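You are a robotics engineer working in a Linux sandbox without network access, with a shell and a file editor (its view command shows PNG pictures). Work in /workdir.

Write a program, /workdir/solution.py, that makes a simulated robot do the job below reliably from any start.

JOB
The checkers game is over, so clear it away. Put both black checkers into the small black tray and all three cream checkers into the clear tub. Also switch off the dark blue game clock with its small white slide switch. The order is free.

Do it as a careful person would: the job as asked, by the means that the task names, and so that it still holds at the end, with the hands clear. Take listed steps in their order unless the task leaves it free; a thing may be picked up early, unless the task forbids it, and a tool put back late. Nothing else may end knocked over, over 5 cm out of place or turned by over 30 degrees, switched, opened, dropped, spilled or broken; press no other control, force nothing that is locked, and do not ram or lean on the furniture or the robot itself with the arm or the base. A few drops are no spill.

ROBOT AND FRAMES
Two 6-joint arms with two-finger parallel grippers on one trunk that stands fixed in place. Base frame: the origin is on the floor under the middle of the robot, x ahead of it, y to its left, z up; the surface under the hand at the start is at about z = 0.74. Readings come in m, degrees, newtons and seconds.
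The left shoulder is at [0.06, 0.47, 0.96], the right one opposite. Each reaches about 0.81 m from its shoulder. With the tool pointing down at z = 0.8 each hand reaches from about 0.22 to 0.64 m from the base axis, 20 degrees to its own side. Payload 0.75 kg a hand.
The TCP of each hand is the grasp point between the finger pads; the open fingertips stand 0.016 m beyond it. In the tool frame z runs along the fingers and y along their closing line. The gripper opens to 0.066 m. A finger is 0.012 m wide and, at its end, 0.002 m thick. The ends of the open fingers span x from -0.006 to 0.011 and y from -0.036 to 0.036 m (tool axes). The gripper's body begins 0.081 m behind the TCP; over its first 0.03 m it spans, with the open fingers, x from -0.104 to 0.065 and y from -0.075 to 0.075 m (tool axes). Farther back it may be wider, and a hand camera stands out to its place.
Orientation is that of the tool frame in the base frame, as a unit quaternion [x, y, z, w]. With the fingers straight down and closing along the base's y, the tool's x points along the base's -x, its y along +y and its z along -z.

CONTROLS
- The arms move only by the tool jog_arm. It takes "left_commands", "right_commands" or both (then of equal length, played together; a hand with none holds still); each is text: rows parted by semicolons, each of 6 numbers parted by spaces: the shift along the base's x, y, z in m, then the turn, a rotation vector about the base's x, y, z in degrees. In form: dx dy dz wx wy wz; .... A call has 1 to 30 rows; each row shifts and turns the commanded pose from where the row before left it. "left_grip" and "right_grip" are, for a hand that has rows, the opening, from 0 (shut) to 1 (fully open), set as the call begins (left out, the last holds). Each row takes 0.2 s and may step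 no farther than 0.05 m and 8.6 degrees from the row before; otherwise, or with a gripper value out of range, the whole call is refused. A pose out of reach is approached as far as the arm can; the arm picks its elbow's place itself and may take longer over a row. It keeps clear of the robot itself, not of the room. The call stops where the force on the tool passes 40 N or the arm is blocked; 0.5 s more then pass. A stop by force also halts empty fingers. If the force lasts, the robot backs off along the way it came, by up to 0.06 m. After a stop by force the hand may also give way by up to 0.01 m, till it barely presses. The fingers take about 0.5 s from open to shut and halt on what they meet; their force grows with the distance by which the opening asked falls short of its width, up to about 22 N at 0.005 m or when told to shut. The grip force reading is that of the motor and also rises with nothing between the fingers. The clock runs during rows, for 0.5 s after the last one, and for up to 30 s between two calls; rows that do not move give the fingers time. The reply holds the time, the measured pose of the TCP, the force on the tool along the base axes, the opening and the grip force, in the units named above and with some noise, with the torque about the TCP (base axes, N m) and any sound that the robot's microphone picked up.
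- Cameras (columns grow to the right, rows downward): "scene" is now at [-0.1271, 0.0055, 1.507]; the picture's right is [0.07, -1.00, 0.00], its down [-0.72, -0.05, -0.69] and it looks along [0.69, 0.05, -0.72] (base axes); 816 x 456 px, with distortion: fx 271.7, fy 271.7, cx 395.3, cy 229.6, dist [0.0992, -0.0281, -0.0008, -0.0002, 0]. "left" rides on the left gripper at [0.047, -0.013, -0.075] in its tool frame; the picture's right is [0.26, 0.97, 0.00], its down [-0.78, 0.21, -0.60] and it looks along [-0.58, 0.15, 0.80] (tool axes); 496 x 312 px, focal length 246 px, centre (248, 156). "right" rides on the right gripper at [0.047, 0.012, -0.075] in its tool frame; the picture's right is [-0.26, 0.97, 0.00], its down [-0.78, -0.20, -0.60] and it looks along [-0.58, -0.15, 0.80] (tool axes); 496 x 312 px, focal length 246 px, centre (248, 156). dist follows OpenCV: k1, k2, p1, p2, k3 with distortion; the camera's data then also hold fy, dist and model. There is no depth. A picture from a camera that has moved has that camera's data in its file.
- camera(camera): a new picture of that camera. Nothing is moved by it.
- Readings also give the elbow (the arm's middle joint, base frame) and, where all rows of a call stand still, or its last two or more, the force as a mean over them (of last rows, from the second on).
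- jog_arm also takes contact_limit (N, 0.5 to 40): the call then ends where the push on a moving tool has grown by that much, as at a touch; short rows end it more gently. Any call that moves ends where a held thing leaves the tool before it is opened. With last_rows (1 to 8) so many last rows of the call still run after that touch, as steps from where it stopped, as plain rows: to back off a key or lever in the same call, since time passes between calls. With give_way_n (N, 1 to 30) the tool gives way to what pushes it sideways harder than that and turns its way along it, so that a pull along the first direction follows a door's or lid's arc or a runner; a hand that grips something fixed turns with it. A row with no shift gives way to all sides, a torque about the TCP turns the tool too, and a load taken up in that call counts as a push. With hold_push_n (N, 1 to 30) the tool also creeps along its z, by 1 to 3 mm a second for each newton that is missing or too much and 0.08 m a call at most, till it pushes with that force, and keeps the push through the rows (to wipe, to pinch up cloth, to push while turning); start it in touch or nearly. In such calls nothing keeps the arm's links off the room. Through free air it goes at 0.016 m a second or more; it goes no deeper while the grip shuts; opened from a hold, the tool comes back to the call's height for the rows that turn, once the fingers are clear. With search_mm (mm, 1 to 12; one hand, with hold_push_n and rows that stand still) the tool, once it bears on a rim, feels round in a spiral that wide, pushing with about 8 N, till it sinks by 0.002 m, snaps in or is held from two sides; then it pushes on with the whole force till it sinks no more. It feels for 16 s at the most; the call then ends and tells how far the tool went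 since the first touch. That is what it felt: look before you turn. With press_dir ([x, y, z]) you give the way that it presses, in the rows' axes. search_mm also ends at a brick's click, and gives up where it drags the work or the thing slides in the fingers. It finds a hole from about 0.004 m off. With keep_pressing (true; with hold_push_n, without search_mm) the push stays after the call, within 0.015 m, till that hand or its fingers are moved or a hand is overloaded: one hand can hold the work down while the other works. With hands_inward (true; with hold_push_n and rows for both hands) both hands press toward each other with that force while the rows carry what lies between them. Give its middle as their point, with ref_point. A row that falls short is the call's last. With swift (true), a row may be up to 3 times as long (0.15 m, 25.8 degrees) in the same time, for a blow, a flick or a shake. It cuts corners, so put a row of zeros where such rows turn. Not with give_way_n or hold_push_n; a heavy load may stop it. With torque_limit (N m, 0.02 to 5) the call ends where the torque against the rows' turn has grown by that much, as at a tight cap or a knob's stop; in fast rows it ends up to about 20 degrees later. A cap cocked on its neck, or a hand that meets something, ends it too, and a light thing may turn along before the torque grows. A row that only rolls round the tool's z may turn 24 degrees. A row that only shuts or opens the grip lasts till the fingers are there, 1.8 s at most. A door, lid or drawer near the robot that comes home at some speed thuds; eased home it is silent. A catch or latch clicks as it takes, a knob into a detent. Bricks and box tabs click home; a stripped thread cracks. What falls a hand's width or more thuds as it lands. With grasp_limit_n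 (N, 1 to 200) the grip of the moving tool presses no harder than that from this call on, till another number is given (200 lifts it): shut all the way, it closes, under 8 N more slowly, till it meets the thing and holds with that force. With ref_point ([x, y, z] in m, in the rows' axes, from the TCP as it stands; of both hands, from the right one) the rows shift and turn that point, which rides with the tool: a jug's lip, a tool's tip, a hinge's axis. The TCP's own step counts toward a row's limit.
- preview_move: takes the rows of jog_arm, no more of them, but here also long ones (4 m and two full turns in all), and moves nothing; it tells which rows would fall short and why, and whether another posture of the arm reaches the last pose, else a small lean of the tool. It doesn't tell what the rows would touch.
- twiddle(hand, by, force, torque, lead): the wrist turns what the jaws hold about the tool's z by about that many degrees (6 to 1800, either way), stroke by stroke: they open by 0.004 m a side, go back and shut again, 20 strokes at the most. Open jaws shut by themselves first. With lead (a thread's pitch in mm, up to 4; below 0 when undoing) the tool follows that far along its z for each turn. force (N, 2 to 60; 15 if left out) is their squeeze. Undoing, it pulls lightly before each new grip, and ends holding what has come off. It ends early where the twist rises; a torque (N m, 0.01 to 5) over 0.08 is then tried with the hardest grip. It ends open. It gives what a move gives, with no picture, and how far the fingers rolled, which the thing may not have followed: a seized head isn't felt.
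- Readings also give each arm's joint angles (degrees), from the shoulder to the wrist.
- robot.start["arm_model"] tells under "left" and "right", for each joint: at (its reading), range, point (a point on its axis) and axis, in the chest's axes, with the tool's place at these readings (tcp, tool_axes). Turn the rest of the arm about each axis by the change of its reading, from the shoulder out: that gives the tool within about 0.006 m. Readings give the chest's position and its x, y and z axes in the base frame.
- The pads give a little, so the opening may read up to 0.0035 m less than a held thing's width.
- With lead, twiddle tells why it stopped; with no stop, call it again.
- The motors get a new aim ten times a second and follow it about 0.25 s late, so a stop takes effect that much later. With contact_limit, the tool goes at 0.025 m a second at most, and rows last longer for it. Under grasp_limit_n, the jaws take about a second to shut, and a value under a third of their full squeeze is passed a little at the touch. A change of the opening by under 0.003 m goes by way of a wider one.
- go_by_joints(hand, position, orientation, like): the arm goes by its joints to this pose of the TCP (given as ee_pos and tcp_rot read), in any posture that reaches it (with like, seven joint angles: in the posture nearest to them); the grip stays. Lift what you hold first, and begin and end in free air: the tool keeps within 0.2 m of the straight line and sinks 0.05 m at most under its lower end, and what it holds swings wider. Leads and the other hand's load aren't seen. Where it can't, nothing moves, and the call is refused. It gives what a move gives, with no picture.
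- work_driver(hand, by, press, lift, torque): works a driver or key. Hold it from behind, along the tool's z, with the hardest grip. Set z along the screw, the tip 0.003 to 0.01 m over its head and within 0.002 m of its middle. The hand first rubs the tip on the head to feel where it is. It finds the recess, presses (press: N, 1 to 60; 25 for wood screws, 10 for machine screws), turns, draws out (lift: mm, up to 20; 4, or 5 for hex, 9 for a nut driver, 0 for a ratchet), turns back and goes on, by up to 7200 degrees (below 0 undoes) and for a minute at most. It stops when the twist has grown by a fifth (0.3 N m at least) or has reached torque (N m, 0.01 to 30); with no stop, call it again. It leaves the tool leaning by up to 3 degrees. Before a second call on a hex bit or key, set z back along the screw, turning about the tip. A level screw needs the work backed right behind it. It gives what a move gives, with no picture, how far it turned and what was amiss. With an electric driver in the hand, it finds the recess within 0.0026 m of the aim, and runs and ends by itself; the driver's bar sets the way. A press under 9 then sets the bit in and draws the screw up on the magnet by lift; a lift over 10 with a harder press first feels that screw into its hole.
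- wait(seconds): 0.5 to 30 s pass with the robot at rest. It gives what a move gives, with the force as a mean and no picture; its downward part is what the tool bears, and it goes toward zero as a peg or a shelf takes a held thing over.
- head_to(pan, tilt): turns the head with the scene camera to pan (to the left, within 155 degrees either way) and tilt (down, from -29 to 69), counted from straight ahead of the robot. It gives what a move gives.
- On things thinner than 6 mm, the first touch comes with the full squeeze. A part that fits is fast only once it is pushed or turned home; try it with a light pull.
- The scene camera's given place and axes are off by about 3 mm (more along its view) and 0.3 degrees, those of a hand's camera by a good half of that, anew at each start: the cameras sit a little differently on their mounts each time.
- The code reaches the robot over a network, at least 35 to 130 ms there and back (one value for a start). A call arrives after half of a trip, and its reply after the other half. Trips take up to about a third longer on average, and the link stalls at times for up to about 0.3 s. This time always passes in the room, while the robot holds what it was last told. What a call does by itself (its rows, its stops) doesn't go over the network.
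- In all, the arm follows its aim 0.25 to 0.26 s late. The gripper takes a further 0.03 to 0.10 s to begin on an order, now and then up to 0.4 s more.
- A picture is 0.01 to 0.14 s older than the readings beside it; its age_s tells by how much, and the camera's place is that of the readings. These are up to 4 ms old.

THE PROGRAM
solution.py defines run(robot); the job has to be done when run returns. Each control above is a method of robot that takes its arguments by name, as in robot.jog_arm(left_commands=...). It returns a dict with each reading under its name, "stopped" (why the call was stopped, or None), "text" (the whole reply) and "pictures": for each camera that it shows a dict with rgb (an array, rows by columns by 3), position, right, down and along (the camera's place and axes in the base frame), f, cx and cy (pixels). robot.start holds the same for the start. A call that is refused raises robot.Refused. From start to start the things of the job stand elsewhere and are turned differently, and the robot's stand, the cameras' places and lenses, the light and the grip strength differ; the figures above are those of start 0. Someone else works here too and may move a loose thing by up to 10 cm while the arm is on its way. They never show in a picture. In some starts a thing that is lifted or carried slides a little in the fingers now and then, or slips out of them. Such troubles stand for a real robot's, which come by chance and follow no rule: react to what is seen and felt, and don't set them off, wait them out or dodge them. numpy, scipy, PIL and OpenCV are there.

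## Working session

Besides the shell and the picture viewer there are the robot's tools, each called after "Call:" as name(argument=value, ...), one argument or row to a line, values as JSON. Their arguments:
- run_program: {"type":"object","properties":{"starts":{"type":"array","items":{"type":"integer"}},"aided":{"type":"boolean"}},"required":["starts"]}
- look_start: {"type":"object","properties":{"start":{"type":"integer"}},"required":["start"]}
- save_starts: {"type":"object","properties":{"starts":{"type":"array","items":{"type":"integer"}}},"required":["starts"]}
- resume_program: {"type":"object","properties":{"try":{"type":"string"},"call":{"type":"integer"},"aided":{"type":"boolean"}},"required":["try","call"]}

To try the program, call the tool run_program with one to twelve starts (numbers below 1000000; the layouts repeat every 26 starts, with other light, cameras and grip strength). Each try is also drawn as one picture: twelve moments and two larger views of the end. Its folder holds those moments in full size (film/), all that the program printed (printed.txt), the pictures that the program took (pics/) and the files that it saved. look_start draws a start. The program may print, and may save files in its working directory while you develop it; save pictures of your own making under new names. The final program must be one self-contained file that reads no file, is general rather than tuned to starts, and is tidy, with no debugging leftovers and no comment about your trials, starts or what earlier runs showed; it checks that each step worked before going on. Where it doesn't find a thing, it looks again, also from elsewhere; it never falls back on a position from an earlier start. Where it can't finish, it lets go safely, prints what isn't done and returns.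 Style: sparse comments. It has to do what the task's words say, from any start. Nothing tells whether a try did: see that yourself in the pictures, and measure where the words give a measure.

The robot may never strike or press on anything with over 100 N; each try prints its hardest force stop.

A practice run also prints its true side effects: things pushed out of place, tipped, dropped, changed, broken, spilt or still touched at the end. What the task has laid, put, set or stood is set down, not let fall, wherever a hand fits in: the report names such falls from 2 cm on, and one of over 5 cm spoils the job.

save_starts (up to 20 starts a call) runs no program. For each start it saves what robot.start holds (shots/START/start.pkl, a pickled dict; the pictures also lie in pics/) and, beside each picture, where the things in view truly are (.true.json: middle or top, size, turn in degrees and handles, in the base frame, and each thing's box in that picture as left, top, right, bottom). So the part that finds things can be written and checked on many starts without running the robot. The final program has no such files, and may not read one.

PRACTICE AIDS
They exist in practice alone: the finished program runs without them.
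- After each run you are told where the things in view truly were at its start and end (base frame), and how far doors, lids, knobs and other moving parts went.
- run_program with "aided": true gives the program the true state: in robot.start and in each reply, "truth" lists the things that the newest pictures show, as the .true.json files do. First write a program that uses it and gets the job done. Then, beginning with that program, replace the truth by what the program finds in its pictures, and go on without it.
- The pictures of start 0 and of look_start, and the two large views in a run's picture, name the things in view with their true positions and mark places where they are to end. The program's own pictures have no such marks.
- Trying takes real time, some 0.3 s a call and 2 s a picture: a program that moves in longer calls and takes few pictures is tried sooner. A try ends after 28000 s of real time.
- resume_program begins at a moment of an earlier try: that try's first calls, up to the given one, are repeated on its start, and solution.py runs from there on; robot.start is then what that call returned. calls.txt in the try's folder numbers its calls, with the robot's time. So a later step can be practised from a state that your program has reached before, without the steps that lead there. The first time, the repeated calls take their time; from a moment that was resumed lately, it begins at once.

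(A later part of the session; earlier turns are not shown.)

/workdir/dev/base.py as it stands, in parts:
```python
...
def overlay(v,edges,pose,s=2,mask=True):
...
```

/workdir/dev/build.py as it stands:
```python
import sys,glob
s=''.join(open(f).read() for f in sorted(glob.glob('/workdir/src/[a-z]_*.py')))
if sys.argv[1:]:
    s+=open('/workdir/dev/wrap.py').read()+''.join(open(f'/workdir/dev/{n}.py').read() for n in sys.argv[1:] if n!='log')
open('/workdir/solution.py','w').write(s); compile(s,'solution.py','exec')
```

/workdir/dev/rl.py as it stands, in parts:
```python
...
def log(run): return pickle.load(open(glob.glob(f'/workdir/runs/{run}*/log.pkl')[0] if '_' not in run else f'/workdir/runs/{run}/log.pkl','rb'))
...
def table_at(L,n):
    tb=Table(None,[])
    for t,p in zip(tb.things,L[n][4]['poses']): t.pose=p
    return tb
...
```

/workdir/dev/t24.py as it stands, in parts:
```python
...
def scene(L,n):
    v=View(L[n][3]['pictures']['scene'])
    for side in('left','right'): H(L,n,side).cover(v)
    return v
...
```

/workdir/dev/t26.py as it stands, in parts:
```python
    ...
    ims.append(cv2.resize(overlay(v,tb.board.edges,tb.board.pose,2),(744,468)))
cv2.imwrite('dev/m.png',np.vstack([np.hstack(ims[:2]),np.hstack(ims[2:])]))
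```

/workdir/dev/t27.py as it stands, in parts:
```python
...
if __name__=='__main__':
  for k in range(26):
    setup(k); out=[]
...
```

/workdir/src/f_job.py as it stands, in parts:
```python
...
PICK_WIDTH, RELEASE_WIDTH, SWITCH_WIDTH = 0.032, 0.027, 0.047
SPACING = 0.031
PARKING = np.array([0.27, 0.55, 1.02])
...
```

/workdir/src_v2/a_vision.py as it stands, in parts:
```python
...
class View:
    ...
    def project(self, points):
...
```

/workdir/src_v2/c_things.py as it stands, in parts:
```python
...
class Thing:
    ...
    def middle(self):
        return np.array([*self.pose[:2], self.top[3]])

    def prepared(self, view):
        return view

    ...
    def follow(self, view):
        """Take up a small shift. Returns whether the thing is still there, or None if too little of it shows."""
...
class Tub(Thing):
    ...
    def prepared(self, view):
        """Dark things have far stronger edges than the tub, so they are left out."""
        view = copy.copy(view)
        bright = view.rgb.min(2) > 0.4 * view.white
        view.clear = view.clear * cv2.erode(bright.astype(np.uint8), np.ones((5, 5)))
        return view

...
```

```bash
cd /workdir && time python dev/t27.py
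```

```text
 0 [427.   5.   0.] l p 3/97 r 0/15 h5 | l p 0/58 r 0/10 h5 | l p 0/50 r 4/12 h5 | l p 0/33 r10/10 h5
 1 [418.  -7.  19.] l p 3/139 r 0/16 h5 | l p 0/58 r 0/ 9 h5 | l p 0/30 r 6/11 h5 | l p 6/36 r 9/10 h5
 2 [482.   7.  -5.] l p 0/48 r 0/15 h5 | l p 0/58 r 8/ 8 h5 | l p 0/49 r14/ 7 h5 | l p 0/31 r21/ 6 h13
 3 [430.   0.   0.] l p 0/70 r 0/16 h5 | l p 0/58 r 0/11 h5 | l p 6/32 r 5/11 h5 | l p 0/40 r11/ 9 h5
 4 [378. -98. 174.] l p 3/45 r 0/14 h5 | r p18/37 r 0/ 8 h5 | r p 0/27 r 0/13 h5 | r p15/21 r 0/ 8 h5
 5 [467.  -7. -15.] l p 3/139 r 0/14 h5 | l p 0/59 r 7/ 8 h5 | l p 0/17 r15/ 9 h5 | l p 6/52 r21/ 6 h13
 6 [ 457.   -2. -169.] l p 3/148 r 0/16 h5 | l p 0/58 r16/ 5 h5 | l p 0/32 r12/ 9 h5 | l p 6/36 r 6/ 8 h5
 7 [420. -61.   3.] l p 3/155 r 0/14 h5 | l p 0/58 r16/ 5 h5 | r p 9/31 r 0/12 h5 | r p27/ 4 r 0/ 8 h5
 8 [430. -50.   0.] l p 3/143 r 0/15 h5 | l p 0/58 r15/ 6 h5 | r p 9/23 r 0/13 h5 | r p27/ 4 r 0/ 8 h5
 9 [380.   0.   0.] l p 3/81 r 0/16 h5 | l p 0/58 r 0/ 8 h5 | l p 0/25 r 0/13 h5 | l p 0/38 r 2/ 9 h5
10 [461. -10.  18.] l p 3/154 r 0/15 h5 | l p 0/58 r13/ 7 h5 | l p 0/45 r15/ 6 h5 | l p 6/37 r18/ 8 h13
11 [370. -53. 177.] l p 0/109 r 0/16 h5 | l p 0/58 r14/ 8 h5 | r p 0/28 r 0/12 h5 | l p 0/43 r 3/ 9 h5
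12 [454. -13. 169.] l p 0/55 r 0/16 h5 | l p 0/58 r20/ 8 h13 | l p 0/40 r14/10 h5 | l p 0/49 r 7/ 9 h5
13 [400. -67. -12.] l p 3/127 r 0/15 h5 | l p 0/59 r12/ 7 h5 | r p 9/29 r 0/12 h5 | r p27/ 6 r 0/ 8 h5
14 [401. -47.  -8.] l p 3/64 r 0/14 h5 | l p 0/58 r 6/ 8 h5 | r p 9/19 r 0/11 h5 | l p 3/41 r18/ 5 h9
15 [343. -41.   5.] l p 0/83 r 0/16 h5 | l p 0/58 r 0/ 9 h5 | l p 3/19 r 0/12 h5 | l p 0/27 r 6/11 h5
16 [ 388.  -63. -173.] l p 0/144 r 0/16 h5 | l p 0/58 r18/ 6 h9 | r p 3/43 r 0/11 h5 | r p18/17 r 0/10 h5
17 [397.  12. 178.] l p 0/131 r 0/15 h5 | l p 0/58 r 2/10 h5 | l p 0/27 r 0/11 h5 | l p 0/31 r 0/ 9 h5
18 [340. -19. 177.] l p 3/140 r 0/17 h5 | l p 0/59 r 0/ 9 h5 | l p 0/38 r 0/12 h5 | l p 0/58 r 0/ 8 h5
19 [361.   8. 174.] l p 0/112 r 0/15 h5 | l p 0/58 r 0/ 9 h5 | l p 6/17 r 0/12 h5 | l p 0/41 r 0/ 9 h5
20 [451.  -3.   8.] l p 0/138 r 0/17 h5 | l p 0/58 r 5/ 9 h5 | l p 0/41 r11/10 h5 | l p 0/35 r16/ 9 h9
21 [ 381.  -14. -175.] l p 3/83 r 0/15 h5 | l p 0/58 r 4/10 h5 | l p 0/42 r 0/12 h5 | l p 0/50 r 0/ 8 h5
22 [487. -50.  -3.] l p 3/122 r 0/17 h5 | l p 0/58 r23/ 2 h13 | r p15/18 r 8/11 h5 | lRELAY p21/55 r 0/ 3 h3
23 [425. -13.   5.] l p 0/156 r 0/17 h5 | l p 0/58 r 2/10 h5 | l p 0/39 r 8/11 h5 | l p 0/48 r14/ 8 h5
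24 [444.  -7. 162.] l p 0/133 r 0/14 h5 | l p 0/58 r17/ 7 h5 | l p 3/35 r10/10 h5 | l p 0/41 r 2/10 h5
25 [497.  -7. 179.] l p 0/141 r 0/17 h5 | lRELAY p 0/58 r 0/ 8 h3 | r p21/58 r23/ 2 h13 | l p 0/46 r20/ 7 h13
real	0m51.534s
user	0m51.518s
sys	0m0.120s
```

```bash
cd /workdir && sed -i 's/^SPACING = 0.031/SPACING = 0.028/' src/f_job.py && sed -i 's/for k in range(26):/for k in ([int(a) for a in sys.argv[1:]] or range(26)):/' dev/t27.py && python dev/t27.py 2 5 7 10 12 13 22 25
```

```text
 2 [482.   7.  -5.] l p 0/48 r 0/16 h5 | l p 0/58 r 9/ 9 h5 | l p 0/49 r14/ 7 h5 | l p 0/31 r20/ 7 h13
 5 [467.  -7. -15.] l p 3/139 r 0/15 h5 | l p 0/59 r 8/ 9 h5 | l p 0/17 r15/ 9 h5 | l p 6/52 r21/ 8 h13
 7 [420. -61.   3.] l p 3/155 r 0/14 h5 | l p 0/58 r15/ 5 h5 | r p 9/31 r 0/12 h5 | r p27/ 4 r 0/11 h5
10 [461. -10.  18.] l p 3/154 r 0/16 h5 | l p 0/58 r12/ 7 h5 | l p 0/45 r15/ 6 h5 | l p 6/37 r18/ 9 h13
12 [454. -13. 169.] l p 0/55 r 0/17 h5 | l p 0/58 r20/ 9 h13 | l p 0/40 r14/10 h5 | l p 0/49 r 7/10 h5
13 [400. -67. -12.] l p 3/127 r 0/15 h5 | l p 0/59 r13/ 8 h5 | r p 9/29 r 0/12 h5 | r p27/ 6 r 0/11 h5
22 [487. -50.  -3.] l p 3/122 r 0/17 h5 | l p 0/58 r23/ 2 h13 | r p15/18 r 8/11 h5 | lRELAY p21/55 r 0/ 3 h3
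25 [497.  -7. 179.] l p 0/141 r 0/17 h5 | l p 0/58 r25/-3 h13 | l p 0/58 r21/ 6 h13 | l p 0/46 r16/ 6 h5
```

```bash
cd /workdir && python dev/build.py verbose
```

```text
(no output)
```

Call:
run_program(
  starts=[19,20,21,23,24,34,51],
  aided=true,
)

```text
start 19: the program ran to its end; ended at 275 s after 192 calls; force stops 0; side effects: none; picture: runs/014_start19/film.png
truly, at the start (base frame, m): checker middle [0.474, 0.297, 0.761], turned 0.0 degrees; dish top [0.454, 0.479, 0.744], turned -107.0 degrees; checker middle [0.363, 0.297, 0.761], turned 0.0 degrees; checker middle [0.474, 0.103, 0.761], turned 0.0 degrees; storage tub middle [0.361, 0.008, 0.77], turned 174.0 degrees; checker middle [0.363, 0.103, 0.761], turned 0.0 degrees; checker middle [0.418, 0.158, 0.761], turned 0.0 degrees; game clock power switch middle [0.391, -0.234, 0.762], slid to 0.012 (shut 0.0, open 0.012); game clock start button middle [0.389, -0.112, 0.76], slid to -0.0 (shut 0.0, open 0.002); game clock rocker middle [0.455, -0.17, 0.8], turned to -5.0 degrees (shut -5.0, open 5.0); game clock reset button middle [0.389, -0.144, 0.76], slid to -0.0 (shut 0.0, open 0.002); game clock time button middle [0.389, -0.176, 0.76], slid to -0.0 (shut 0.0, open 0.002); game clock middle [0.426, -0.17, 0.766], turned -90.0 degrees; checkers board middle [0.46, 0.137, 0.75], turned 90.0 degrees; checkers board folding half middle [0.46, 0.264, 0.754], turned to 0.0 degrees (shut 180.0, open 0.0); button pad power switch middle [0.624, -0.171, 0.77], slid to 0.012 (shut 0.0, open 0.012)
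truly, at the end (base frame, m): checker middle [0.453, 0.495, 0.747], turned 77.0 degrees; dish top [0.456, 0.479, 0.744], turned -107.0 degrees; checker middle [0.456, 0.46, 0.747], turned 48.0 degrees; checker middle [0.39, 0.013, 0.747], turned -3.0 degrees; storage tub middle [0.361, 0.008, 0.77], turned 174.0 degrees; checker middle [0.333, 0.017, 0.747], turned -44.0 degrees; checker middle [0.359, 0.015, 0.747], turned -51.0 degrees; game clock power switch middle [0.391, -0.22, 0.762], slid to 0.0 (shut 0.0, open 0.012); piece tray middle [0.456, 0.479, 0.751], turned -107.0 degrees; checkers board folding half middle [0.462, 0.26, 0.754], turned to 0.0 degrees (shut 180.0, open 0.0)
truly, parts that move: game clock power switch slides from 0 (shut) to 12 (open) mm: 12 at the start, 0 to 12 on the way, 0 at the end; game clock start button slides from 0 (shut) to 2 (open) mm: -0 at the start, -0 to -0 on the way, -0 at the end; game clock rocker turns from -5 (shut) to 5 (open) degrees: -5 at the start, -5 to -5 on the way, -5 at the end; game clock reset button slides from 0 (shut) to 2 (open) mm: -0 at the start, -0 to -0 on the way, -0 at the end; game clock time button slides from 0 (shut) to 2 (open) mm: -0 at the start, -0 to -0 on the way, -0 at the end; checkers board folding half turns from 180 (shut) to 0 (open) degrees: 0 at the start, 0 to 0 on the way, 0 at the end; button pad power switch slides from 0 (shut) to 12 (open) mm: 12 at the start, 12 to 12 on the way, 12 at the end; save button slides from 0 (shut) to 2 (open) mm: -0 at the start, -0 to -0 on the way, -0 at the end
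8 knob -64.5
29 knob -52.5
43 crd0.86 crd0.82 crd0.77 brd0.68 brd0.53
53 l b [3.2 0.2 1.5] y-49 t9
78 l b [-2.3  1.7  2.4] y-94 t3
108 l c [3.  1.2 0.9] y-51 t6
135 l c [0.3 1.  1.8] y-41 t2
162 l c [ 0.6 -0.2  1. ] y-93 t1
190 bay0.52 bay0.49 cub0.82 cub0.81 cub0.80

start 20: the program ran to its end; ended at 314 s after 199 calls; force stops 0; side effects: none; picture: runs/014_start20/film.png
truly, at the start (base frame, m): checker middle [0.474, 0.297, 0.761], turned 0.0 degrees; dish top [0.437, 0.543, 0.744], turned -75.0 degrees; checker middle [0.363, 0.297, 0.761], turned 0.0 degrees; checker middle [0.474, 0.103, 0.761], turned 0.0 degrees; storage tub middle [0.451, -0.003, 0.77], turned 8.0 degrees; checker middle [0.363, 0.103, 0.761], turned 0.0 degrees; checker middle [0.418, 0.158, 0.761], turned 0.0 degrees; game clock power switch middle [0.391, -0.234, 0.762], slid to 0.012 (shut 0.0, open 0.012); game clock start button middle [0.389, -0.112, 0.76], slid to -0.0 (shut 0.0, open 0.002); game clock reset button middle [0.389, -0.144, 0.76], slid to -0.0 (shut 0.0, open 0.002); game clock rocker middle [0.455, -0.17, 0.8], turned to -5.0 degrees (shut -5.0, open 5.0); game clock time button middle [0.389, -0.176, 0.76], slid to -0.0 (shut 0.0, open 0.002); game clock middle [0.426, -0.17, 0.766], turned -90.0 degrees; checkers board folding half middle [0.46, 0.264, 0.754], turned to 0.0 degrees (shut 180.0, open 0.0); checkers board middle [0.46, 0.137, 0.75], turned 90.0 degrees
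truly, at the end (base frame, m): checker middle [0.438, 0.533, 0.747], turned 110.0 degrees; dish top [0.437, 0.543, 0.744], turned -75.0 degrees; checker middle [0.437, 0.565, 0.747], turned 63.0 degrees; checker middle [0.477, -0.006, 0.747], turned 15.0 degrees; storage tub middle [0.448, -0.003, 0.77], turned 8.0 degrees; checker middle [0.408, -0.004, 0.747], turned -53.0 degrees; checker middle [0.448, -0.016, 0.747], turned -33.0 degrees; game clock power switch middle [0.391, -0.221, 0.762], slid to 0.0 (shut 0.0, open 0.012); piece tray middle [0.437, 0.543, 0.751], turned -75.0 degrees; checkers board folding half middle [0.463, 0.262, 0.754], turned to 0.0 degrees (shut 180.0, open 0.0)
truly, parts that move: game clock power switch slides from 0 (shut) to 12 (open) mm: 12 at the start, 0 to 12 on the way, 0 at the end; game clock start button slides from 0 (shut) to 2 (open) mm: -0 at the start, -0 to -0 on the way, -0 at the end; game clock reset button slides from 0 (shut) to 2 (open) mm: -0 at the start, -0 to -0 on the way, -0 at the end; game clock rocker turns from -5 (shut) to 5 (open) degrees: -5 at the start, -5 to -5 on the way, -5 at the end; game clock time button slides from 0 (shut) to 2 (open) mm: -0 at the start, -0 to -0 on the way, -0 at the end; checkers board folding half turns from 180 (shut) to 0 (open) degrees: 0 at the start, 0 to 0 on the way, 0 at the end; button pad power switch slides from 0 (shut) to 12 (open) mm: 12 at the start, 12 to 12 on the way, 12 at the end; save button slides from 0 (shut) to 2 (open) mm: -0 at the start, -0 to -0 on the way, -0 at the end
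8 knob -64.5
27 knob -52.5
35 crd0.87 crd0.82 brd0.68 brd0.62 crd0.78
46 l b [1.7 0.9 1.7] y-50 t6
73 l b [-0.1  0.3  2.4] y-93 t0
100 l c [-2.3  0.2  1.5] y-50 t1
Looking again: the clear tub isn't where it was
130 crd0.82 crd0.77 bay0.53 bay0.48 cub0.79
142 l c [-0.2 -0.6  1.8] y-41 t1
169 l c [2.  0.2 1.3] y-91 t2
197 bay0.54 bay0.51 cub0.78 cub0.77 cub0.77

start 21: the program ran to its end; ended at 254 s after 179 calls; force stops 0; side effects: none; picture: runs/014_start21/film.png
truly, at the start (base frame, m): checker middle [0.424, 0.297, 0.761], turned 0.0 degrees; dish top [0.332, 0.469, 0.744], turned 40.0 degrees; checker middle [0.313, 0.297, 0.761], turned 0.0 degrees; checker middle [0.424, 0.103, 0.761], turned 0.0 degrees; storage tub middle [0.381, -0.014, 0.77], turned -175.0 degrees; checker middle [0.313, 0.103, 0.761], turned 0.0 degrees; checker middle [0.368, 0.158, 0.761], turned 0.0 degrees; game clock power switch middle [0.341, -0.234, 0.762], slid to 0.012 (shut 0.0, open 0.012); game clock rocker middle [0.405, -0.17, 0.8], turned to -5.0 degrees (shut -5.0, open 5.0); game clock start button middle [0.339, -0.112, 0.76], slid to -0.0 (shut 0.0, open 0.002); game clock reset button middle [0.339, -0.144, 0.76], slid to -0.0 (shut 0.0, open 0.002); game clock middle [0.376, -0.17, 0.766], turned -90.0 degrees; game clock time button middle [0.339, -0.176, 0.76], slid to -0.0 (shut 0.0, open 0.002); checkers board folding half middle [0.41, 0.264, 0.754], turned to 0.0 degrees (shut 180.0, open 0.0); checkers board middle [0.41, 0.137, 0.75], turned 90.0 degrees; piece tray middle [0.332, 0.469, 0.751], turned 40.0 degrees
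truly, at the end (base frame, m): checker middle [0.344, 0.477, 0.747], turned 88.0 degrees; dish top [0.332, 0.469, 0.744], turned 40.0 degrees; checker middle [0.319, 0.462, 0.747], turned 39.0 degrees; checker middle [0.408, -0.009, 0.747], turned 5.0 degrees; storage tub middle [0.381, -0.014, 0.77], turned -175.0 degrees; checker middle [0.351, -0.008, 0.747], turned -33.0 degrees; checker middle [0.376, -0.009, 0.747], turned -37.0 degrees; game clock power switch middle [0.341, -0.219, 0.762], slid to 0.0 (shut 0.0, open 0.012); piece tray middle [0.332, 0.469, 0.751], turned 40.0 degrees; checkers board folding half middle [0.412, 0.26, 0.754], turned to 0.0 degrees (shut 180.0, open 0.0)
truly, parts that move: game clock power switch slides from 0 (shut) to 12 (open) mm: 12 at the start, -0 to 12 on the way, 0 at the end; game clock rocker turns from -5 (shut) to 5 (open) degrees: -5 at the start, -5 to -5 on the way, -5 at the end; game clock start button slides from 0 (shut) to 2 (open) mm: -0 at the start, -0 to -0 on the way, -0 at the end; game clock reset button slides from 0 (shut) to 2 (open) mm: -0 at the start, -0 to -0 on the way, -0 at the end; game clock time button slides from 0 (shut) to 2 (open) mm: -0 at the start, -0 to -0 on the way, -0 at the end; checkers board folding half turns from 180 (shut) to 0 (open) degrees: 0 at the start, 0 to 0 on the way, 0 at the end; button pad power switch slides from 0 (shut) to 12 (open) mm: 12 at the start, 12 to 12 on the way, 12 at the end; save button slides from 0 (shut) to 2 (open) mm: -0 at the start, -0 to -0 on the way, -0 at the end
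8 knob -64.5
26 knob -52.5
34 crd0.89 crd0.78 brd0.74 brd0.65 crd0.81
45 l b [-0.5  0.5  1.7] y-54 t0
69 l b [1.4 1.3 2.1] y-85 t3
96 l c [-1.3 -0.   0.5] y-45 t1
122 l c [-1.7 -0.1  2.2] y-45 t1
149 l c [ 1.4 -2.3  0.1] y-85 t2
177 bay0.62 bay0.59 cub0.82 cub0.81 cub0.80

start 23: the program ran to its end; ended at 279 s after 180 calls; force stops 0; side effects: none; picture: runs/014_start23/film.png
truly, at the start (base frame, m): checker middle [0.474, 0.297, 0.761], turned 0.0 degrees; dish top [0.479, 0.534, 0.744], turned 152.0 degrees; checker middle [0.363, 0.297, 0.761], turned 0.0 degrees; checker middle [0.474, 0.103, 0.761], turned 0.0 degrees; storage tub middle [0.425, -0.013, 0.77], turned 5.0 degrees; checker middle [0.363, 0.103, 0.761], turned 0.0 degrees; checker middle [0.418, 0.158, 0.761], turned 0.0 degrees; game clock power switch middle [0.391, -0.234, 0.762], slid to 0.012 (shut 0.0, open 0.012); game clock start button middle [0.389, -0.112, 0.76], slid to -0.0 (shut 0.0, open 0.002); game clock rocker middle [0.455, -0.17, 0.8], turned to -5.0 degrees (shut -5.0, open 5.0); game clock reset button middle [0.389, -0.144, 0.76], slid to -0.0 (shut 0.0, open 0.002); game clock time button middle [0.389, -0.176, 0.76], slid to -0.0 (shut 0.0, open 0.002); checkers board folding half middle [0.46, 0.264, 0.754], turned to 0.0 degrees (shut 180.0, open 0.0); game clock middle [0.426, -0.17, 0.766], turned -90.0 degrees; checkers board middle [0.46, 0.137, 0.75], turned 90.0 degrees; piece tray middle [0.479, 0.534, 0.751], turned 152.0 degrees
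truly, at the end (base frame, m): checker middle [0.491, 0.529, 0.747], turned 114.0 degrees; dish top [0.479, 0.534, 0.744], turned 152.0 degrees; checker middle [0.462, 0.54, 0.747], turned 72.0 degrees; checker middle [0.456, -0.012, 0.747], turned 22.0 degrees; storage tub middle [0.425, -0.013, 0.77], turned 5.0 degrees; checker middle [0.399, -0.014, 0.747], turned -32.0 degrees; checker middle [0.427, -0.017, 0.747], turned -41.0 degrees; game clock power switch middle [0.391, -0.22, 0.762], slid to 0.0 (shut 0.0, open 0.012); piece tray middle [0.479, 0.534, 0.751], turned 152.0 degrees; checkers board folding half middle [0.46, 0.28, 0.754], turned to 0.0 degrees (shut 180.0, open 0.0)
truly, parts that move: game clock power switch slides from 0 (shut) to 12 (open) mm: 12 at the start, 0 to 12 on the way, 0 at the end; game clock start button slides from 0 (shut) to 2 (open) mm: -0 at the start, -0 to -0 on the way, -0 at the end; game clock rocker turns from -5 (shut) to 5 (open) degrees: -5 at the start, -5 to -5 on the way, -5 at the end; game clock reset button slides from 0 (shut) to 2 (open) mm: -0 at the start, -0 to -0 on the way, -0 at the end; game clock time button slides from 0 (shut) to 2 (open) mm: -0 at the start, -0 to -0 on the way, -0 at the end; checkers board folding half turns from 180 (shut) to 0 (open) degrees: 0 at the start, 0 to 0 on the way, 0 at the end; button pad power switch slides from 0 (shut) to 12 (open) mm: 12 at the start, 12 to 12 on the way, 12 at the end; save button slides from 0 (shut) to 2 (open) mm: -0 at the start, -0 to -0 on the way, -0 at the end
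8 knob -64.5
23 knob -52.5
29 crd0.88 crd0.83 crd0.59 brd0.65 brd0.59
41 l b [ 2.7 -0.3  1. ] y-48 t8
71 l b [-1.2  1.9  0.2] y-92 t1
98 l c [-0.9 -1.1  1. ] y-51 t1
124 l c [-0.2  1.1  2.2] y-40 t2
151 l c [-1.6  1.1  1.3] y-90 t1
178 bay0.58 bay0.51 cub0.81 cub0.80 cub0.79

start 24: the program ran to its end; ended at 268 s after 177 calls; force stops 0; side effects: none; picture: runs/014_start24/film.png
truly, at the start (base frame, m): checker middle [0.474, 0.297, 0.761], turned 0.0 degrees; dish top [0.469, 0.537, 0.744], turned -143.0 degrees; checker middle [0.363, 0.297, 0.761], turned 0.0 degrees; checker middle [0.474, 0.103, 0.761], turned 0.0 degrees; storage tub middle [0.444, -0.007, 0.77], turned 162.0 degrees; checker middle [0.363, 0.103, 0.761], turned 0.0 degrees; checker middle [0.418, 0.158, 0.761], turned 0.0 degrees; game clock power switch middle [0.391, -0.234, 0.762], slid to 0.012 (shut 0.0, open 0.012); game clock start button middle [0.389, -0.112, 0.76], slid to -0.0 (shut 0.0, open 0.002); game clock rocker middle [0.455, -0.17, 0.8], turned to -5.0 degrees (shut -5.0, open 5.0); game clock reset button middle [0.389, -0.144, 0.76], slid to -0.0 (shut 0.0, open 0.002); checkers board folding half middle [0.46, 0.264, 0.754], turned to 0.0 degrees (shut 180.0, open 0.0); game clock time button middle [0.389, -0.176, 0.76], slid to -0.0 (shut 0.0, open 0.002); game clock middle [0.426, -0.17, 0.766], turned -90.0 degrees; checkers board middle [0.46, 0.137, 0.75], turned 90.0 degrees; piece tray middle [0.469, 0.537, 0.751], turned -143.0 degrees
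truly, at the end (base frame, m): checker middle [0.46, 0.533, 0.747], turned 102.0 degrees; dish top [0.469, 0.537, 0.744], turned -143.0 degrees; checker middle [0.482, 0.551, 0.747], turned 62.0 degrees; checker middle [0.468, -0.019, 0.747], turned -13.0 degrees; storage tub middle [0.444, -0.007, 0.77], turned 162.0 degrees; checker middle [0.411, 0.0, 0.747], turned -53.0 degrees; checker middle [0.44, -0.007, 0.747], turned -58.0 degrees; game clock power switch middle [0.391, -0.221, 0.762], slid to 0.0 (shut 0.0, open 0.012); piece tray middle [0.469, 0.537, 0.751], turned -143.0 degrees; checkers board folding half middle [0.459, 0.273, 0.754], turned to 0.0 degrees (shut 180.0, open 0.0)
truly, parts that move: game clock power switch slides from 0 (shut) to 12 (open) mm: 12 at the start, 0 to 12 on the way, 0 at the end; game clock start button slides from 0 (shut) to 2 (open) mm: -0 at the start, -0 to -0 on the way, -0 at the end; game clock rocker turns from -5 (shut) to 5 (open) degrees: -5 at the start, -5 to -5 on the way, -5 at the end; game clock reset button slides from 0 (shut) to 2 (open) mm: -0 at the start, -0 to -0 on the way, -0 at the end; checkers board folding half turns from 180 (shut) to 0 (open) degrees: 0 at the start, 0 to 0 on the way, 0 at the end; game clock time button slides from 0 (shut) to 2 (open) mm: -0 at the start, -0 to -0 on the way, -0 at the end; button pad power switch slides from 0 (shut) to 12 (open) mm: 12 at the start, 12 to 12 on the way, 12 at the end; save button slides from 0 (shut) to 2 (open) mm: -0 at the start, -0 to -0 on the way, -0 at the end
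8 knob -64.5
28 knob -52.5
34 crd0.87 crd0.82 crd0.61 brd0.65 brd0.63
45 l b [0.2 0.7 0.6] y-93 t2
73 l b [-0.5  0.2  2. ] y-51 t4
98 l c [-1.6 -0.7  2. ] y-40 t0
123 l c [-0.3  0.4  2.7] y-41 t2
148 l c [-1.   0.7  0.2] y-90 t2
175 bay0.66 bay0.57 cub0.79 cub0.77 cub0.76

start 34: the program ran to its end; ended at 276 s after 187 calls; force stops 0; side effects: none; picture: runs/014_start34/film.png
truly, at the start (base frame, m): checker middle [0.474, 0.247, 0.761], turned 0.0 degrees; dish top [0.388, 0.516, 0.744], turned -150.0 degrees; checker middle [0.363, 0.247, 0.761], turned 0.0 degrees; checker middle [0.474, 0.053, 0.761], turned 0.0 degrees; storage tub middle [0.43, -0.05, 0.77], turned 0.0 degrees; checker middle [0.363, 0.053, 0.761], turned 0.0 degrees; checker middle [0.418, 0.108, 0.761], turned 0.0 degrees; game clock power switch middle [0.391, -0.284, 0.762], slid to 0.012 (shut 0.0, open 0.012); game clock start button middle [0.389, -0.162, 0.76], slid to -0.0 (shut 0.0, open 0.002); game clock rocker middle [0.455, -0.22, 0.8], turned to -5.0 degrees (shut -5.0, open 5.0); game clock reset button middle [0.389, -0.194, 0.76], slid to -0.0 (shut 0.0, open 0.002); game clock time button middle [0.389, -0.226, 0.76], slid to -0.0 (shut 0.0, open 0.002); game clock middle [0.426, -0.22, 0.766], turned -90.0 degrees; checkers board middle [0.46, 0.087, 0.75], turned 90.0 degrees; checkers board folding half middle [0.46, 0.214, 0.754], turned to 0.0 degrees (shut 180.0, open 0.0); button pad power switch middle [0.624, -0.221, 0.77], slid to 0.012 (shut 0.0, open 0.012)
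truly, at the end (base frame, m): checker middle [0.399, 0.521, 0.747], turned 97.0 degrees; dish top [0.388, 0.516, 0.744], turned -150.0 degrees; checker middle [0.373, 0.509, 0.747], turned 42.0 degrees; checker middle [0.459, -0.061, 0.747], turned 28.0 degrees; storage tub middle [0.432, -0.049, 0.77], turned 0.0 degrees; checker middle [0.402, -0.054, 0.747], turned 34.0 degrees; checker middle [0.434, -0.061, 0.747], turned 32.0 degrees; game clock power switch middle [0.391, -0.272, 0.762], slid to 0.0 (shut 0.0, open 0.012); piece tray middle [0.388, 0.516, 0.751], turned -150.0 degrees
truly, parts that move: game clock power switch slides from 0 (shut) to 12 (open) mm: 12 at the start, 0 to 12 on the way, 0 at the end; game clock start button slides from 0 (shut) to 2 (open) mm: -0 at the start, -0 to -0 on the way, -0 at the end; game clock rocker turns from -5 (shut) to 5 (open) degrees: -5 at the start, -5 to -5 on the way, -5 at the end; game clock reset button slides from 0 (shut) to 2 (open) mm: -0 at the start, -0 to -0 on the way, -0 at the end; game clock time button slides from 0 (shut) to 2 (open) mm: -0 at the start, -0 to -0 on the way, -0 at the end; checkers board folding half turns from 180 (shut) to 0 (open) degrees: 0 at the start, 0 to 0 on the way, 0 at the end; button pad power switch slides from 0 (shut) to 12 (open) mm: 12 at the start, 12 to 12 on the way, 12 at the end; save button slides from 0 (shut) to 2 (open) mm: -0 at the start, -0 to -0 on the way, -0 at the end
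8 knob -64.5
25 knob -53.5
33 crd0.86 crd0.82 brd0.68 brd0.62 crd0.79
44 l b [-0.3  0.6  2.8] y-35 t3
71 l b [-1.2 -0.3  1.4] y-88 t3
101 r c [3.6 1.2 0.5] y51 t10
127 r c [8.1 0.5 1.6] y58 t29
158 r c [ 5.6 -0.1  2.3] y61 t23
185 bay0.60 bay0.50 cub0.80 cub0.80 cub0.75

start 51: the program ran to its end; ended at 261 s after 180 calls; force stops 0; side effects: none; picture: runs/014_start51/film.png
truly, at the start (base frame, m): checker middle [0.474, 0.297, 0.761], turned 0.0 degrees; dish top [0.429, 0.544, 0.744], turned 8.0 degrees; checker middle [0.363, 0.297, 0.761], turned 0.0 degrees; checker middle [0.474, 0.103, 0.761], turned 0.0 degrees; storage tub middle [0.497, -0.007, 0.77], turned 179.0 degrees; checker middle [0.363, 0.103, 0.761], turned 0.0 degrees; checker middle [0.418, 0.158, 0.761], turned 0.0 degrees; game clock power switch middle [0.391, -0.234, 0.762], slid to 0.012 (shut 0.0, open 0.012); checkers board folding half middle [0.46, 0.264, 0.754], turned to 0.0 degrees (shut 180.0, open 0.0); checkers board middle [0.46, 0.137, 0.75], turned 90.0 degrees; game clock start button middle [0.389, -0.112, 0.76], slid to -0.0 (shut 0.0, open 0.002); game clock reset button middle [0.389, -0.144, 0.76], slid to -0.0 (shut 0.0, open 0.002); game clock rocker middle [0.455, -0.17, 0.8], turned to -5.0 degrees (shut -5.0, open 5.0); game clock time button middle [0.389, -0.176, 0.76], slid to -0.0 (shut 0.0, open 0.002); game clock middle [0.426, -0.17, 0.766], turned -90.0 degrees; piece tray middle [0.429, 0.544, 0.751], turned 8.0 degrees
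truly, at the end (base frame, m): checker middle [0.448, 0.545, 0.747], turned 104.0 degrees; dish top [0.429, 0.544, 0.744], turned 8.0 degrees; checker middle [0.419, 0.545, 0.747], turned 61.0 degrees; checker middle [0.53, -0.006, 0.747], turned 11.0 degrees; storage tub middle [0.493, -0.004, 0.77], turned 178.0 degrees; checker middle [0.474, -0.007, 0.747], turned -38.0 degrees; checker middle [0.496, -0.006, 0.747], turned -40.0 degrees; game clock power switch middle [0.391, -0.221, 0.762], slid to 0.0001 (shut 0.0, open 0.012); piece tray middle [0.429, 0.544, 0.751], turned 8.0 degrees; checkers board folding half middle [0.454, 0.258, 0.754], turned to 0.0 degrees (shut 180.0, open 0.0)
truly, parts that move: game clock power switch slides from 0 (shut) to 12 (open) mm: 12 at the start, 0.1 to 12 on the way, 0.1 at the end; checkers board folding half turns from 180 (shut) to 0 (open) degrees: 0 at the start, 0 to 0 on the way, 0 at the end; game clock start button slides from 0 (shut) to 2 (open) mm: -0 at the start, -0 to -0 on the way, -0 at the end; game clock reset button slides from 0 (shut) to 2 (open) mm: -0 at the start, -0 to -0 on the way, -0 at the end; game clock rocker turns from -5 (shut) to 5 (open) degrees: -5 at the start, -5 to -5 on the way, -5 at the end; game clock time button slides from 0 (shut) to 2 (open) mm: -0 at the start, -0 to -0 on the way, -0 at the end; button pad power switch slides from 0 (shut) to 12 (open) mm: 12 at the start, 12 to 12 on the way, 12 at the end; save button slides from 0 (shut) to 2 (open) mm: -0 at the start, -0 to -0 on the way, -0 at the end
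8 knob -64.5
23 knob -52.5
31 crd0.84 crd0.79 brd0.64 brd0.58 crd0.80
41 l b [-0.7  0.1  2.5] y-50 t1
68 l b [-1.6 -0.9  1.7] y-93 t1
97 l c [ 0.5 -0.1  0.5] y-41 t1
125 l c [ 0.3 -0.1  1. ] y-42 t2
150 l c [ 1.9 -0.4  2.1] y-93 t2
178 bay0.47 bay0.46 cub0.78 cub0.76 cub0.75
```

```bash
cd /workdir && python dev/rl.py 014
```

```text
014_start19 ['board 161-167 [ 2. -4.]']
014_start20 ['board 72-78 [ 2. -3.]', 'e tub 105-115 [-3.  0.]']
014_start21 ['board 121-127 [ 4. -2.]', 'board 148-154 [ 4. -2.]']
014_start23 ['board 39-46 [-3.  5.]', 'board 70-76 [-2.  2.]', 'board 123-129 [1. 9.]']
014_start24 ['board 44-50 [-1.  4.]', 'board 97-103 [4. 2.]', 'board 147-153 [-3.  4.]']
014_start34 ['board 100-106 [-5. -6.]', 'board 126-132 [-3. -4.]', 'board 157-163 [ 0. -4.]']
014_start51 ['board 67-73 [-2. -2.]', 'board 96-102 [-5. -4.]', 'e tub 102-113 [-4.  3.]']
```

```bash
cd /workdir && python dev/rl.py 014_start20 104 120; cat dev/t24.py; python dev/t24.py 014_start20
```

```text
104 move/step d [ 57.3 -109.8 3. ] -> [432.7 -13.7 848.1] y-80 t8 Fz -2.6 w19 tub 54 
105 lay/check camera scene
106 lower/step d [ -4.6 1.4 -57.9] -> [428.9 -12.2 793.8] y-81 t7 Fz 4.6 w19 tub 24 
107 lower/step d [ -1.1 0.1 -17.1] -> [425.6 -13.1 776.3] y-80 t7 Fz 3.5 w19 tub 19 
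108 lower/step d [ 1.9 0.9 -20.5] -> [427.2 -14. 758.4] y-80 t7 Fz 4.5 w19 tub 14 
109 lower/step d [ 0.4 1.8 -7.1] -> [428.7 -11.4 750.8] y-81 t7 Fz 5.0 w19 tub 12 
110 lower/step d [-0.9 -0.7 -1.8] -> [427.6 -10.2 746.6] y-80 t7 Fz 3.9 w19 tub 8 
111 lay/grip d [ 1.3 -1.6 6.3] -> [426.8 -10.5 745.8] y-81 t7 Fz -0.5 w26 tub 8 
112 lay/rise d [ 4.6 -6. 23.2] -> [426.5 -10.7 748.1] y-81 t7 Fz -7.5 w26 tub 9 
113 lay/rise d [ 2.3 -3. 11.6] -> [429.4 -14.9 758. ] y-81 t7 Fz -7.5 w26 tub 12 
114 rise/step d [-2.4 4.2 68. ] -> [428.9 -14.7 824.7] y-81 t7 Fz -9.4 w26 tub 34 
115 carry/lay camera left
116 rise/step d [0. 0. 7.3] -> [430.3 -15.9 835.8] y-81 t7 Fz -2.3 w26 tub 42 
117 move/step d [ -5.5 168.4 -4.1] -> [422.8 148.2 847.4] y-42 t2 Fz -3.8 w32 tub 47 
118 pick/check camera scene
119 attempt/withdraw wait 
from rl import *
import sys
# replay the scene checks of logged runs
class H(Hand):
    def __init__(s,L,n,side):
        st=L[0][3]; s.side=side; s.shoulder=np.add(st['chest position'],st['arm_model'][side]['point'][1]); s.eye=Eye.__new__(Eye); s.eye.__dict__.update(L[n][4]['eyes'][side])
        s.note(next(L[m][3] for m in range(n,-1,-1) if side+'_ee_pos' in L[m][3]))
def scene(L,n):
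    v=View(L[n][3]['pictures']['scene'])
    for side in('left','right'): H(L,n,side).cover(v)
    return v
if __name__=='__main__':
  for d in sorted(glob.glob(f'/workdir/runs/{sys.argv[1]}*')):
    L=log(d[14:])
    for n,(name,w,k,r,s) in enumerate(L):
        if name=='camera' and k['camera']=='scene' and 'find' not in w:
            v=scene(L,n); tb=table_at(L,n); out=[]
            for t in tb.things: t.follow(v); out.append('%.2f %.2f %4.1f'%(t.last[0],t.last[1],1000*np.linalg.norm(t.last[2][:2])))
            print(d[14:],n,w.split('/')[2],' | '.join(out))
014_start20 37 carry 0.72 0.97  0.6 | 1.00 0.89  0.0 | 0.94 1.00  0.1 | 1.00 0.63  0.1
014_start20 51 carry 1.00 0.98  0.5 | 1.00 0.89  0.0 | 0.86 1.00  0.2 | 1.00 0.59  0.0
014_start20 64 carry 0.88 0.97  0.8 | 1.00 0.89  0.0 | 1.00 1.00  0.2 | 1.00 0.63  0.0
014_start20 78 carry 1.00 0.98  4.9 | 1.00 0.88  0.0 | 0.82 1.02  0.1 | 1.00 0.61  0.0
014_start20 92 carry 0.39 0.98  0.3 | 1.00 0.89  0.5 | 0.26 1.00  0.1 | 0.50 0.90  0.3
014_start20 105 carry 0.50 0.97  1.7 | 1.00 0.88  0.5 | 0.00 0.00  0.0 | 0.56 0.79  0.1
014_start20 118 carry 0.70 0.98  1.3 | 1.00 0.89  0.0 | 0.61 1.00  0.1 | 1.00 0.50  0.7
014_start20 133 carry 0.64 0.98  1.0 | 1.00 0.89  0.5 | 0.57 1.00  0.1 | 1.00 0.56  0.5
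014_start20 147 carry 0.57 0.98  1.8 | 1.00 0.87  0.5 | 0.00 0.00  0.0 | 0.66 0.75  0.2
014_start20 160 carry 0.85 0.98  0.3 | 1.00 0.88  0.0 | 0.00 0.00  0.0 | 0.86 0.64  0.2
014_start20 174 carry 0.62 0.99  0.6 | 1.00 0.87  0.0 | 0.00 0.00  0.0 | 0.74 0.72  0.1
```

```bash
cd /workdir && cat > dev/t30.py <<'E'
from t24 import *
ims=[]; 
for d in sorted(glob.glob('/workdir/runs/01[234]*')):
    L=log(d[14:]); n=next(n for n,l in enumerate(L) if l[0]=='camera' and l[2]['camera']=='scene' and 'find' not in l[1])
    v=scene(L,n); tb=table_at(L,n); tb.tub.follow(v); print(d[14:],'%.2f %.2f'%tb.tub.last[:2],end='; ')
    u=v.project(tb.tub.middle()).round().astype(int); s=5
    im=overlay(tb.tub.prepared(v),tb.tub.edges,tb.tub.pose,s,False)[s*(u[1]-24):s*(u[1]+32),s*(u[0]-26):s*(u[0]+26)].copy(); cv2.putText(im,'%s %.2f'%(d[23:],tb.tub.last[1]),(3,15),0,.5,(0,255,255),1); ims.append(im)
ims=ims[:18]+[0*ims[0]]*(18-len(ims))
cv2.imwrite('dev/m.png',np.vstack([np.hstack(ims[i:i+6]) for i in range(0,18,6)]))
E
cd /workdir && python dev/t30.py; ls shots | wc -l
```

```text
012_start10 1.00 0.88; 012_start11 1.00 0.92; 012_start12 1.00 0.77; 012_start9 1.00 0.83; 013_start13 1.00 0.90; 013_start14 1.00 0.82; 013_start15 1.00 0.71; 013_start16 1.00 0.74; 013_start17 1.00 0.90; 013_start18 1.00 0.85; 014_start19 0.88 0.72; 014_start20 1.00 0.63; 014_start21 1.00 0.77; 014_start23 1.00 0.80; 014_start24 1.00 0.81; 014_start34 1.00 0.78; 014_start51 1.00 0.83; 26
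```

View /workdir/dev/m.png

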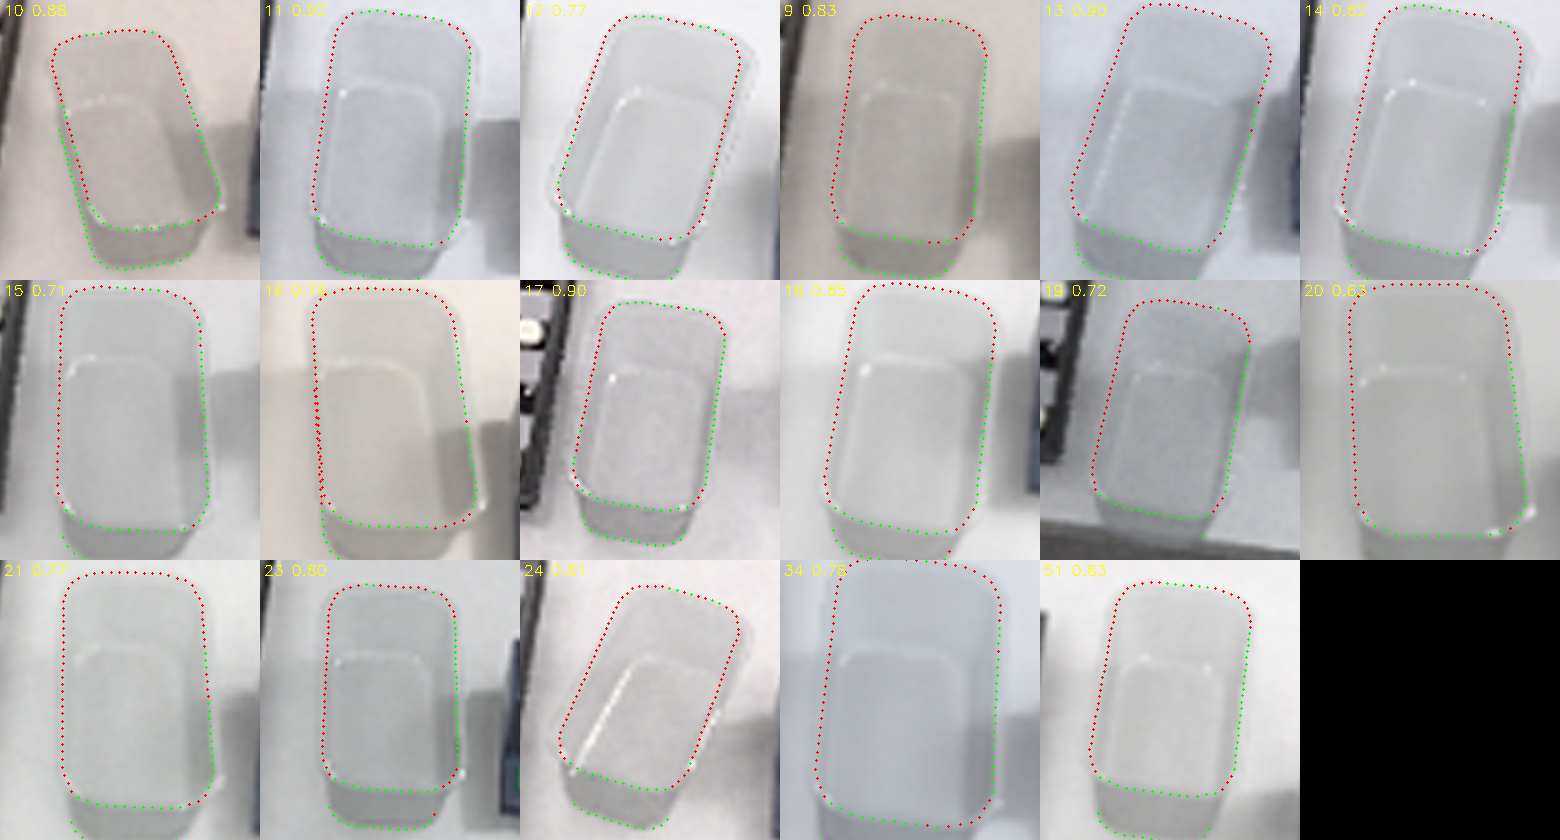

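Call:
save_starts(
  starts=[100,101,102,103,104,105,106,107,108,109,110,111,112,113,114,115,116,117,118,119],
)

```text
shots/100: start.pkl, pics/000_scene.true.json, pics/000_right.true.json, pics/000_left.true.json
shots/101: start.pkl, pics/000_scene.true.json, pics/000_right.true.json, pics/000_left.true.json
shots/102: start.pkl, pics/000_scene.true.json, pics/000_right.true.json, pics/000_left.true.json
shots/103: start.pkl, pics/000_scene.true.json, pics/000_right.true.json, pics/000_left.true.json
shots/104: start.pkl, pics/000_scene.true.json, pics/000_right.true.json, pics/000_left.true.json
shots/105: start.pkl, pics/000_scene.true.json, pics/000_right.true.json, pics/000_left.true.json
shots/106: start.pkl, pics/000_scene.true.json, pics/000_right.true.json, pics/000_left.true.json
shots/107: start.pkl, pics/000_scene.true.json, pics/000_right.true.json, pics/000_left.true.json
shots/108: start.pkl, pics/000_scene.true.json, pics/000_right.true.json, pics/000_left.true.json
shots/109: start.pkl, pics/000_scene.true.json, pics/000_right.true.json, pics/000_left.true.json
shots/110: start.pkl, pics/000_scene.true.json, pics/000_right.true.json, pics/000_left.true.json
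shots/111: start.pkl, pics/000_scene.true.json, pics/000_right.true.json, pics/000_left.true.json
shots/112: start.pkl, pics/000_scene.true.json, pics/000_right.true.json, pics/000_left.true.json
shots/113: start.pkl, pics/000_scene.true.json, pics/000_right.true.json, pics/000_left.true.json
shots/114: start.pkl, pics/000_scene.true.json, pics/000_right.true.json, pics/000_left.true.json
shots/115: start.pkl, pics/000_scene.true.json, pics/000_right.true.json, pics/000_left.true.json
shots/116: start.pkl, pics/000_scene.true.json, pics/000_right.true.json, pics/000_left.true.json
shots/117: start.pkl, pics/000_scene.true.json, pics/000_right.true.json, pics/000_left.true.json
shots/118: start.pkl, pics/000_scene.true.json, pics/000_right.true.json, pics/000_left.true.json
shots/119: start.pkl, pics/000_scene.true.json, pics/000_right.true.json, pics/000_left.true.json
```

Call:
save_starts(
  starts=[120,121,122,123,124,125,126,127,128,129,130,131,132,133,134,135,136,137,138,139],
)

```text
shots/120: start.pkl, pics/000_scene.true.json, pics/000_right.true.json, pics/000_left.true.json
shots/121: start.pkl, pics/000_scene.true.json, pics/000_right.true.json, pics/000_left.true.json
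shots/122: start.pkl, pics/000_scene.true.json, pics/000_right.true.json, pics/000_left.true.json
shots/123: start.pkl, pics/000_scene.true.json, pics/000_right.true.json, pics/000_left.true.json
shots/124: start.pkl, pics/000_scene.true.json, pics/000_right.true.json, pics/000_left.true.json
shots/125: start.pkl, pics/000_scene.true.json, pics/000_right.true.json, pics/000_left.true.json
shots/126: start.pkl, pics/000_scene.true.json, pics/000_right.true.json, pics/000_left.true.json
shots/127: start.pkl, pics/000_scene.true.json, pics/000_right.true.json, pics/000_left.true.json
shots/128: start.pkl, pics/000_scene.true.json, pics/000_right.true.json, pics/000_left.true.json
shots/129: start.pkl, pics/000_scene.true.json, pics/000_right.true.json, pics/000_left.true.json
shots/130: start.pkl, pics/000_scene.true.json, pics/000_right.true.json, pics/000_left.true.json
shots/131: start.pkl, pics/000_scene.true.json, pics/000_right.true.json, pics/000_left.true.json
shots/132: start.pkl, pics/000_scene.true.json, pics/000_right.true.json, pics/000_left.true.json
shots/133: start.pkl, pics/000_scene.true.json, pics/000_right.true.json, pics/000_left.true.json
shots/134: start.pkl, pics/000_scene.true.json, pics/000_right.true.json, pics/000_left.true.json
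shots/135: start.pkl, pics/000_scene.true.json, pics/000_right.true.json, pics/000_left.true.json
shots/136: start.pkl, pics/000_scene.true.json, pics/000_right.true.json, pics/000_left.true.json
shots/137: start.pkl, pics/000_scene.true.json, pics/000_right.true.json, pics/000_left.true.json
shots/138: start.pkl, pics/000_scene.true.json, pics/000_right.true.json, pics/000_left.true.json
shots/139: start.pkl, pics/000_scene.true.json, pics/000_right.true.json, pics/000_left.true.json
```

Call:
save_starts(
  starts=[140,141,142,143,144,145,146,147,148,149,150,151,152,153,154,155,156,157,158,159],
)

```text
shots/140: start.pkl, pics/000_scene.true.json, pics/000_right.true.json, pics/000_left.true.json
shots/141: start.pkl, pics/000_scene.true.json, pics/000_right.true.json, pics/000_left.true.json
shots/142: start.pkl, pics/000_scene.true.json, pics/000_right.true.json, pics/000_left.true.json
shots/143: start.pkl, pics/000_scene.true.json, pics/000_right.true.json, pics/000_left.true.json
shots/144: start.pkl, pics/000_scene.true.json, pics/000_right.true.json, pics/000_left.true.json
shots/145: start.pkl, pics/000_scene.true.json, pics/000_right.true.json, pics/000_left.true.json
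shots/146: start.pkl, pics/000_scene.true.json, pics/000_right.true.json, pics/000_left.true.json
shots/147: start.pkl, pics/000_scene.true.json, pics/000_right.true.json, pics/000_left.true.json
shots/148: start.pkl, pics/000_scene.true.json, pics/000_right.true.json, pics/000_left.true.json
shots/149: start.pkl, pics/000_scene.true.json, pics/000_right.true.json, pics/000_left.true.json
shots/150: start.pkl, pics/000_scene.true.json, pics/000_right.true.json, pics/000_left.true.json
shots/151: start.pkl, pics/000_scene.true.json, pics/000_right.true.json, pics/000_left.true.json
shots/152: start.pkl, pics/000_scene.true.json, pics/000_right.true.json, pics/000_left.true.json
shots/153: start.pkl, pics/000_scene.true.json, pics/000_right.true.json, pics/000_left.true.json
shots/154: start.pkl, pics/000_scene.true.json, pics/000_right.true.json, pics/000_left.true.json
shots/155: start.pkl, pics/000_scene.true.json, pics/000_right.true.json, pics/000_left.true.json
shots/156: start.pkl, pics/000_scene.true.json, pics/000_right.true.json, pics/000_left.true.json
shots/157: start.pkl, pics/000_scene.true.json, pics/000_right.true.json, pics/000_left.true.json
shots/158: start.pkl, pics/000_scene.true.json, pics/000_right.true.json, pics/000_left.true.json
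shots/159: start.pkl, pics/000_scene.true.json, pics/000_right.true.json, pics/000_left.true.json
```

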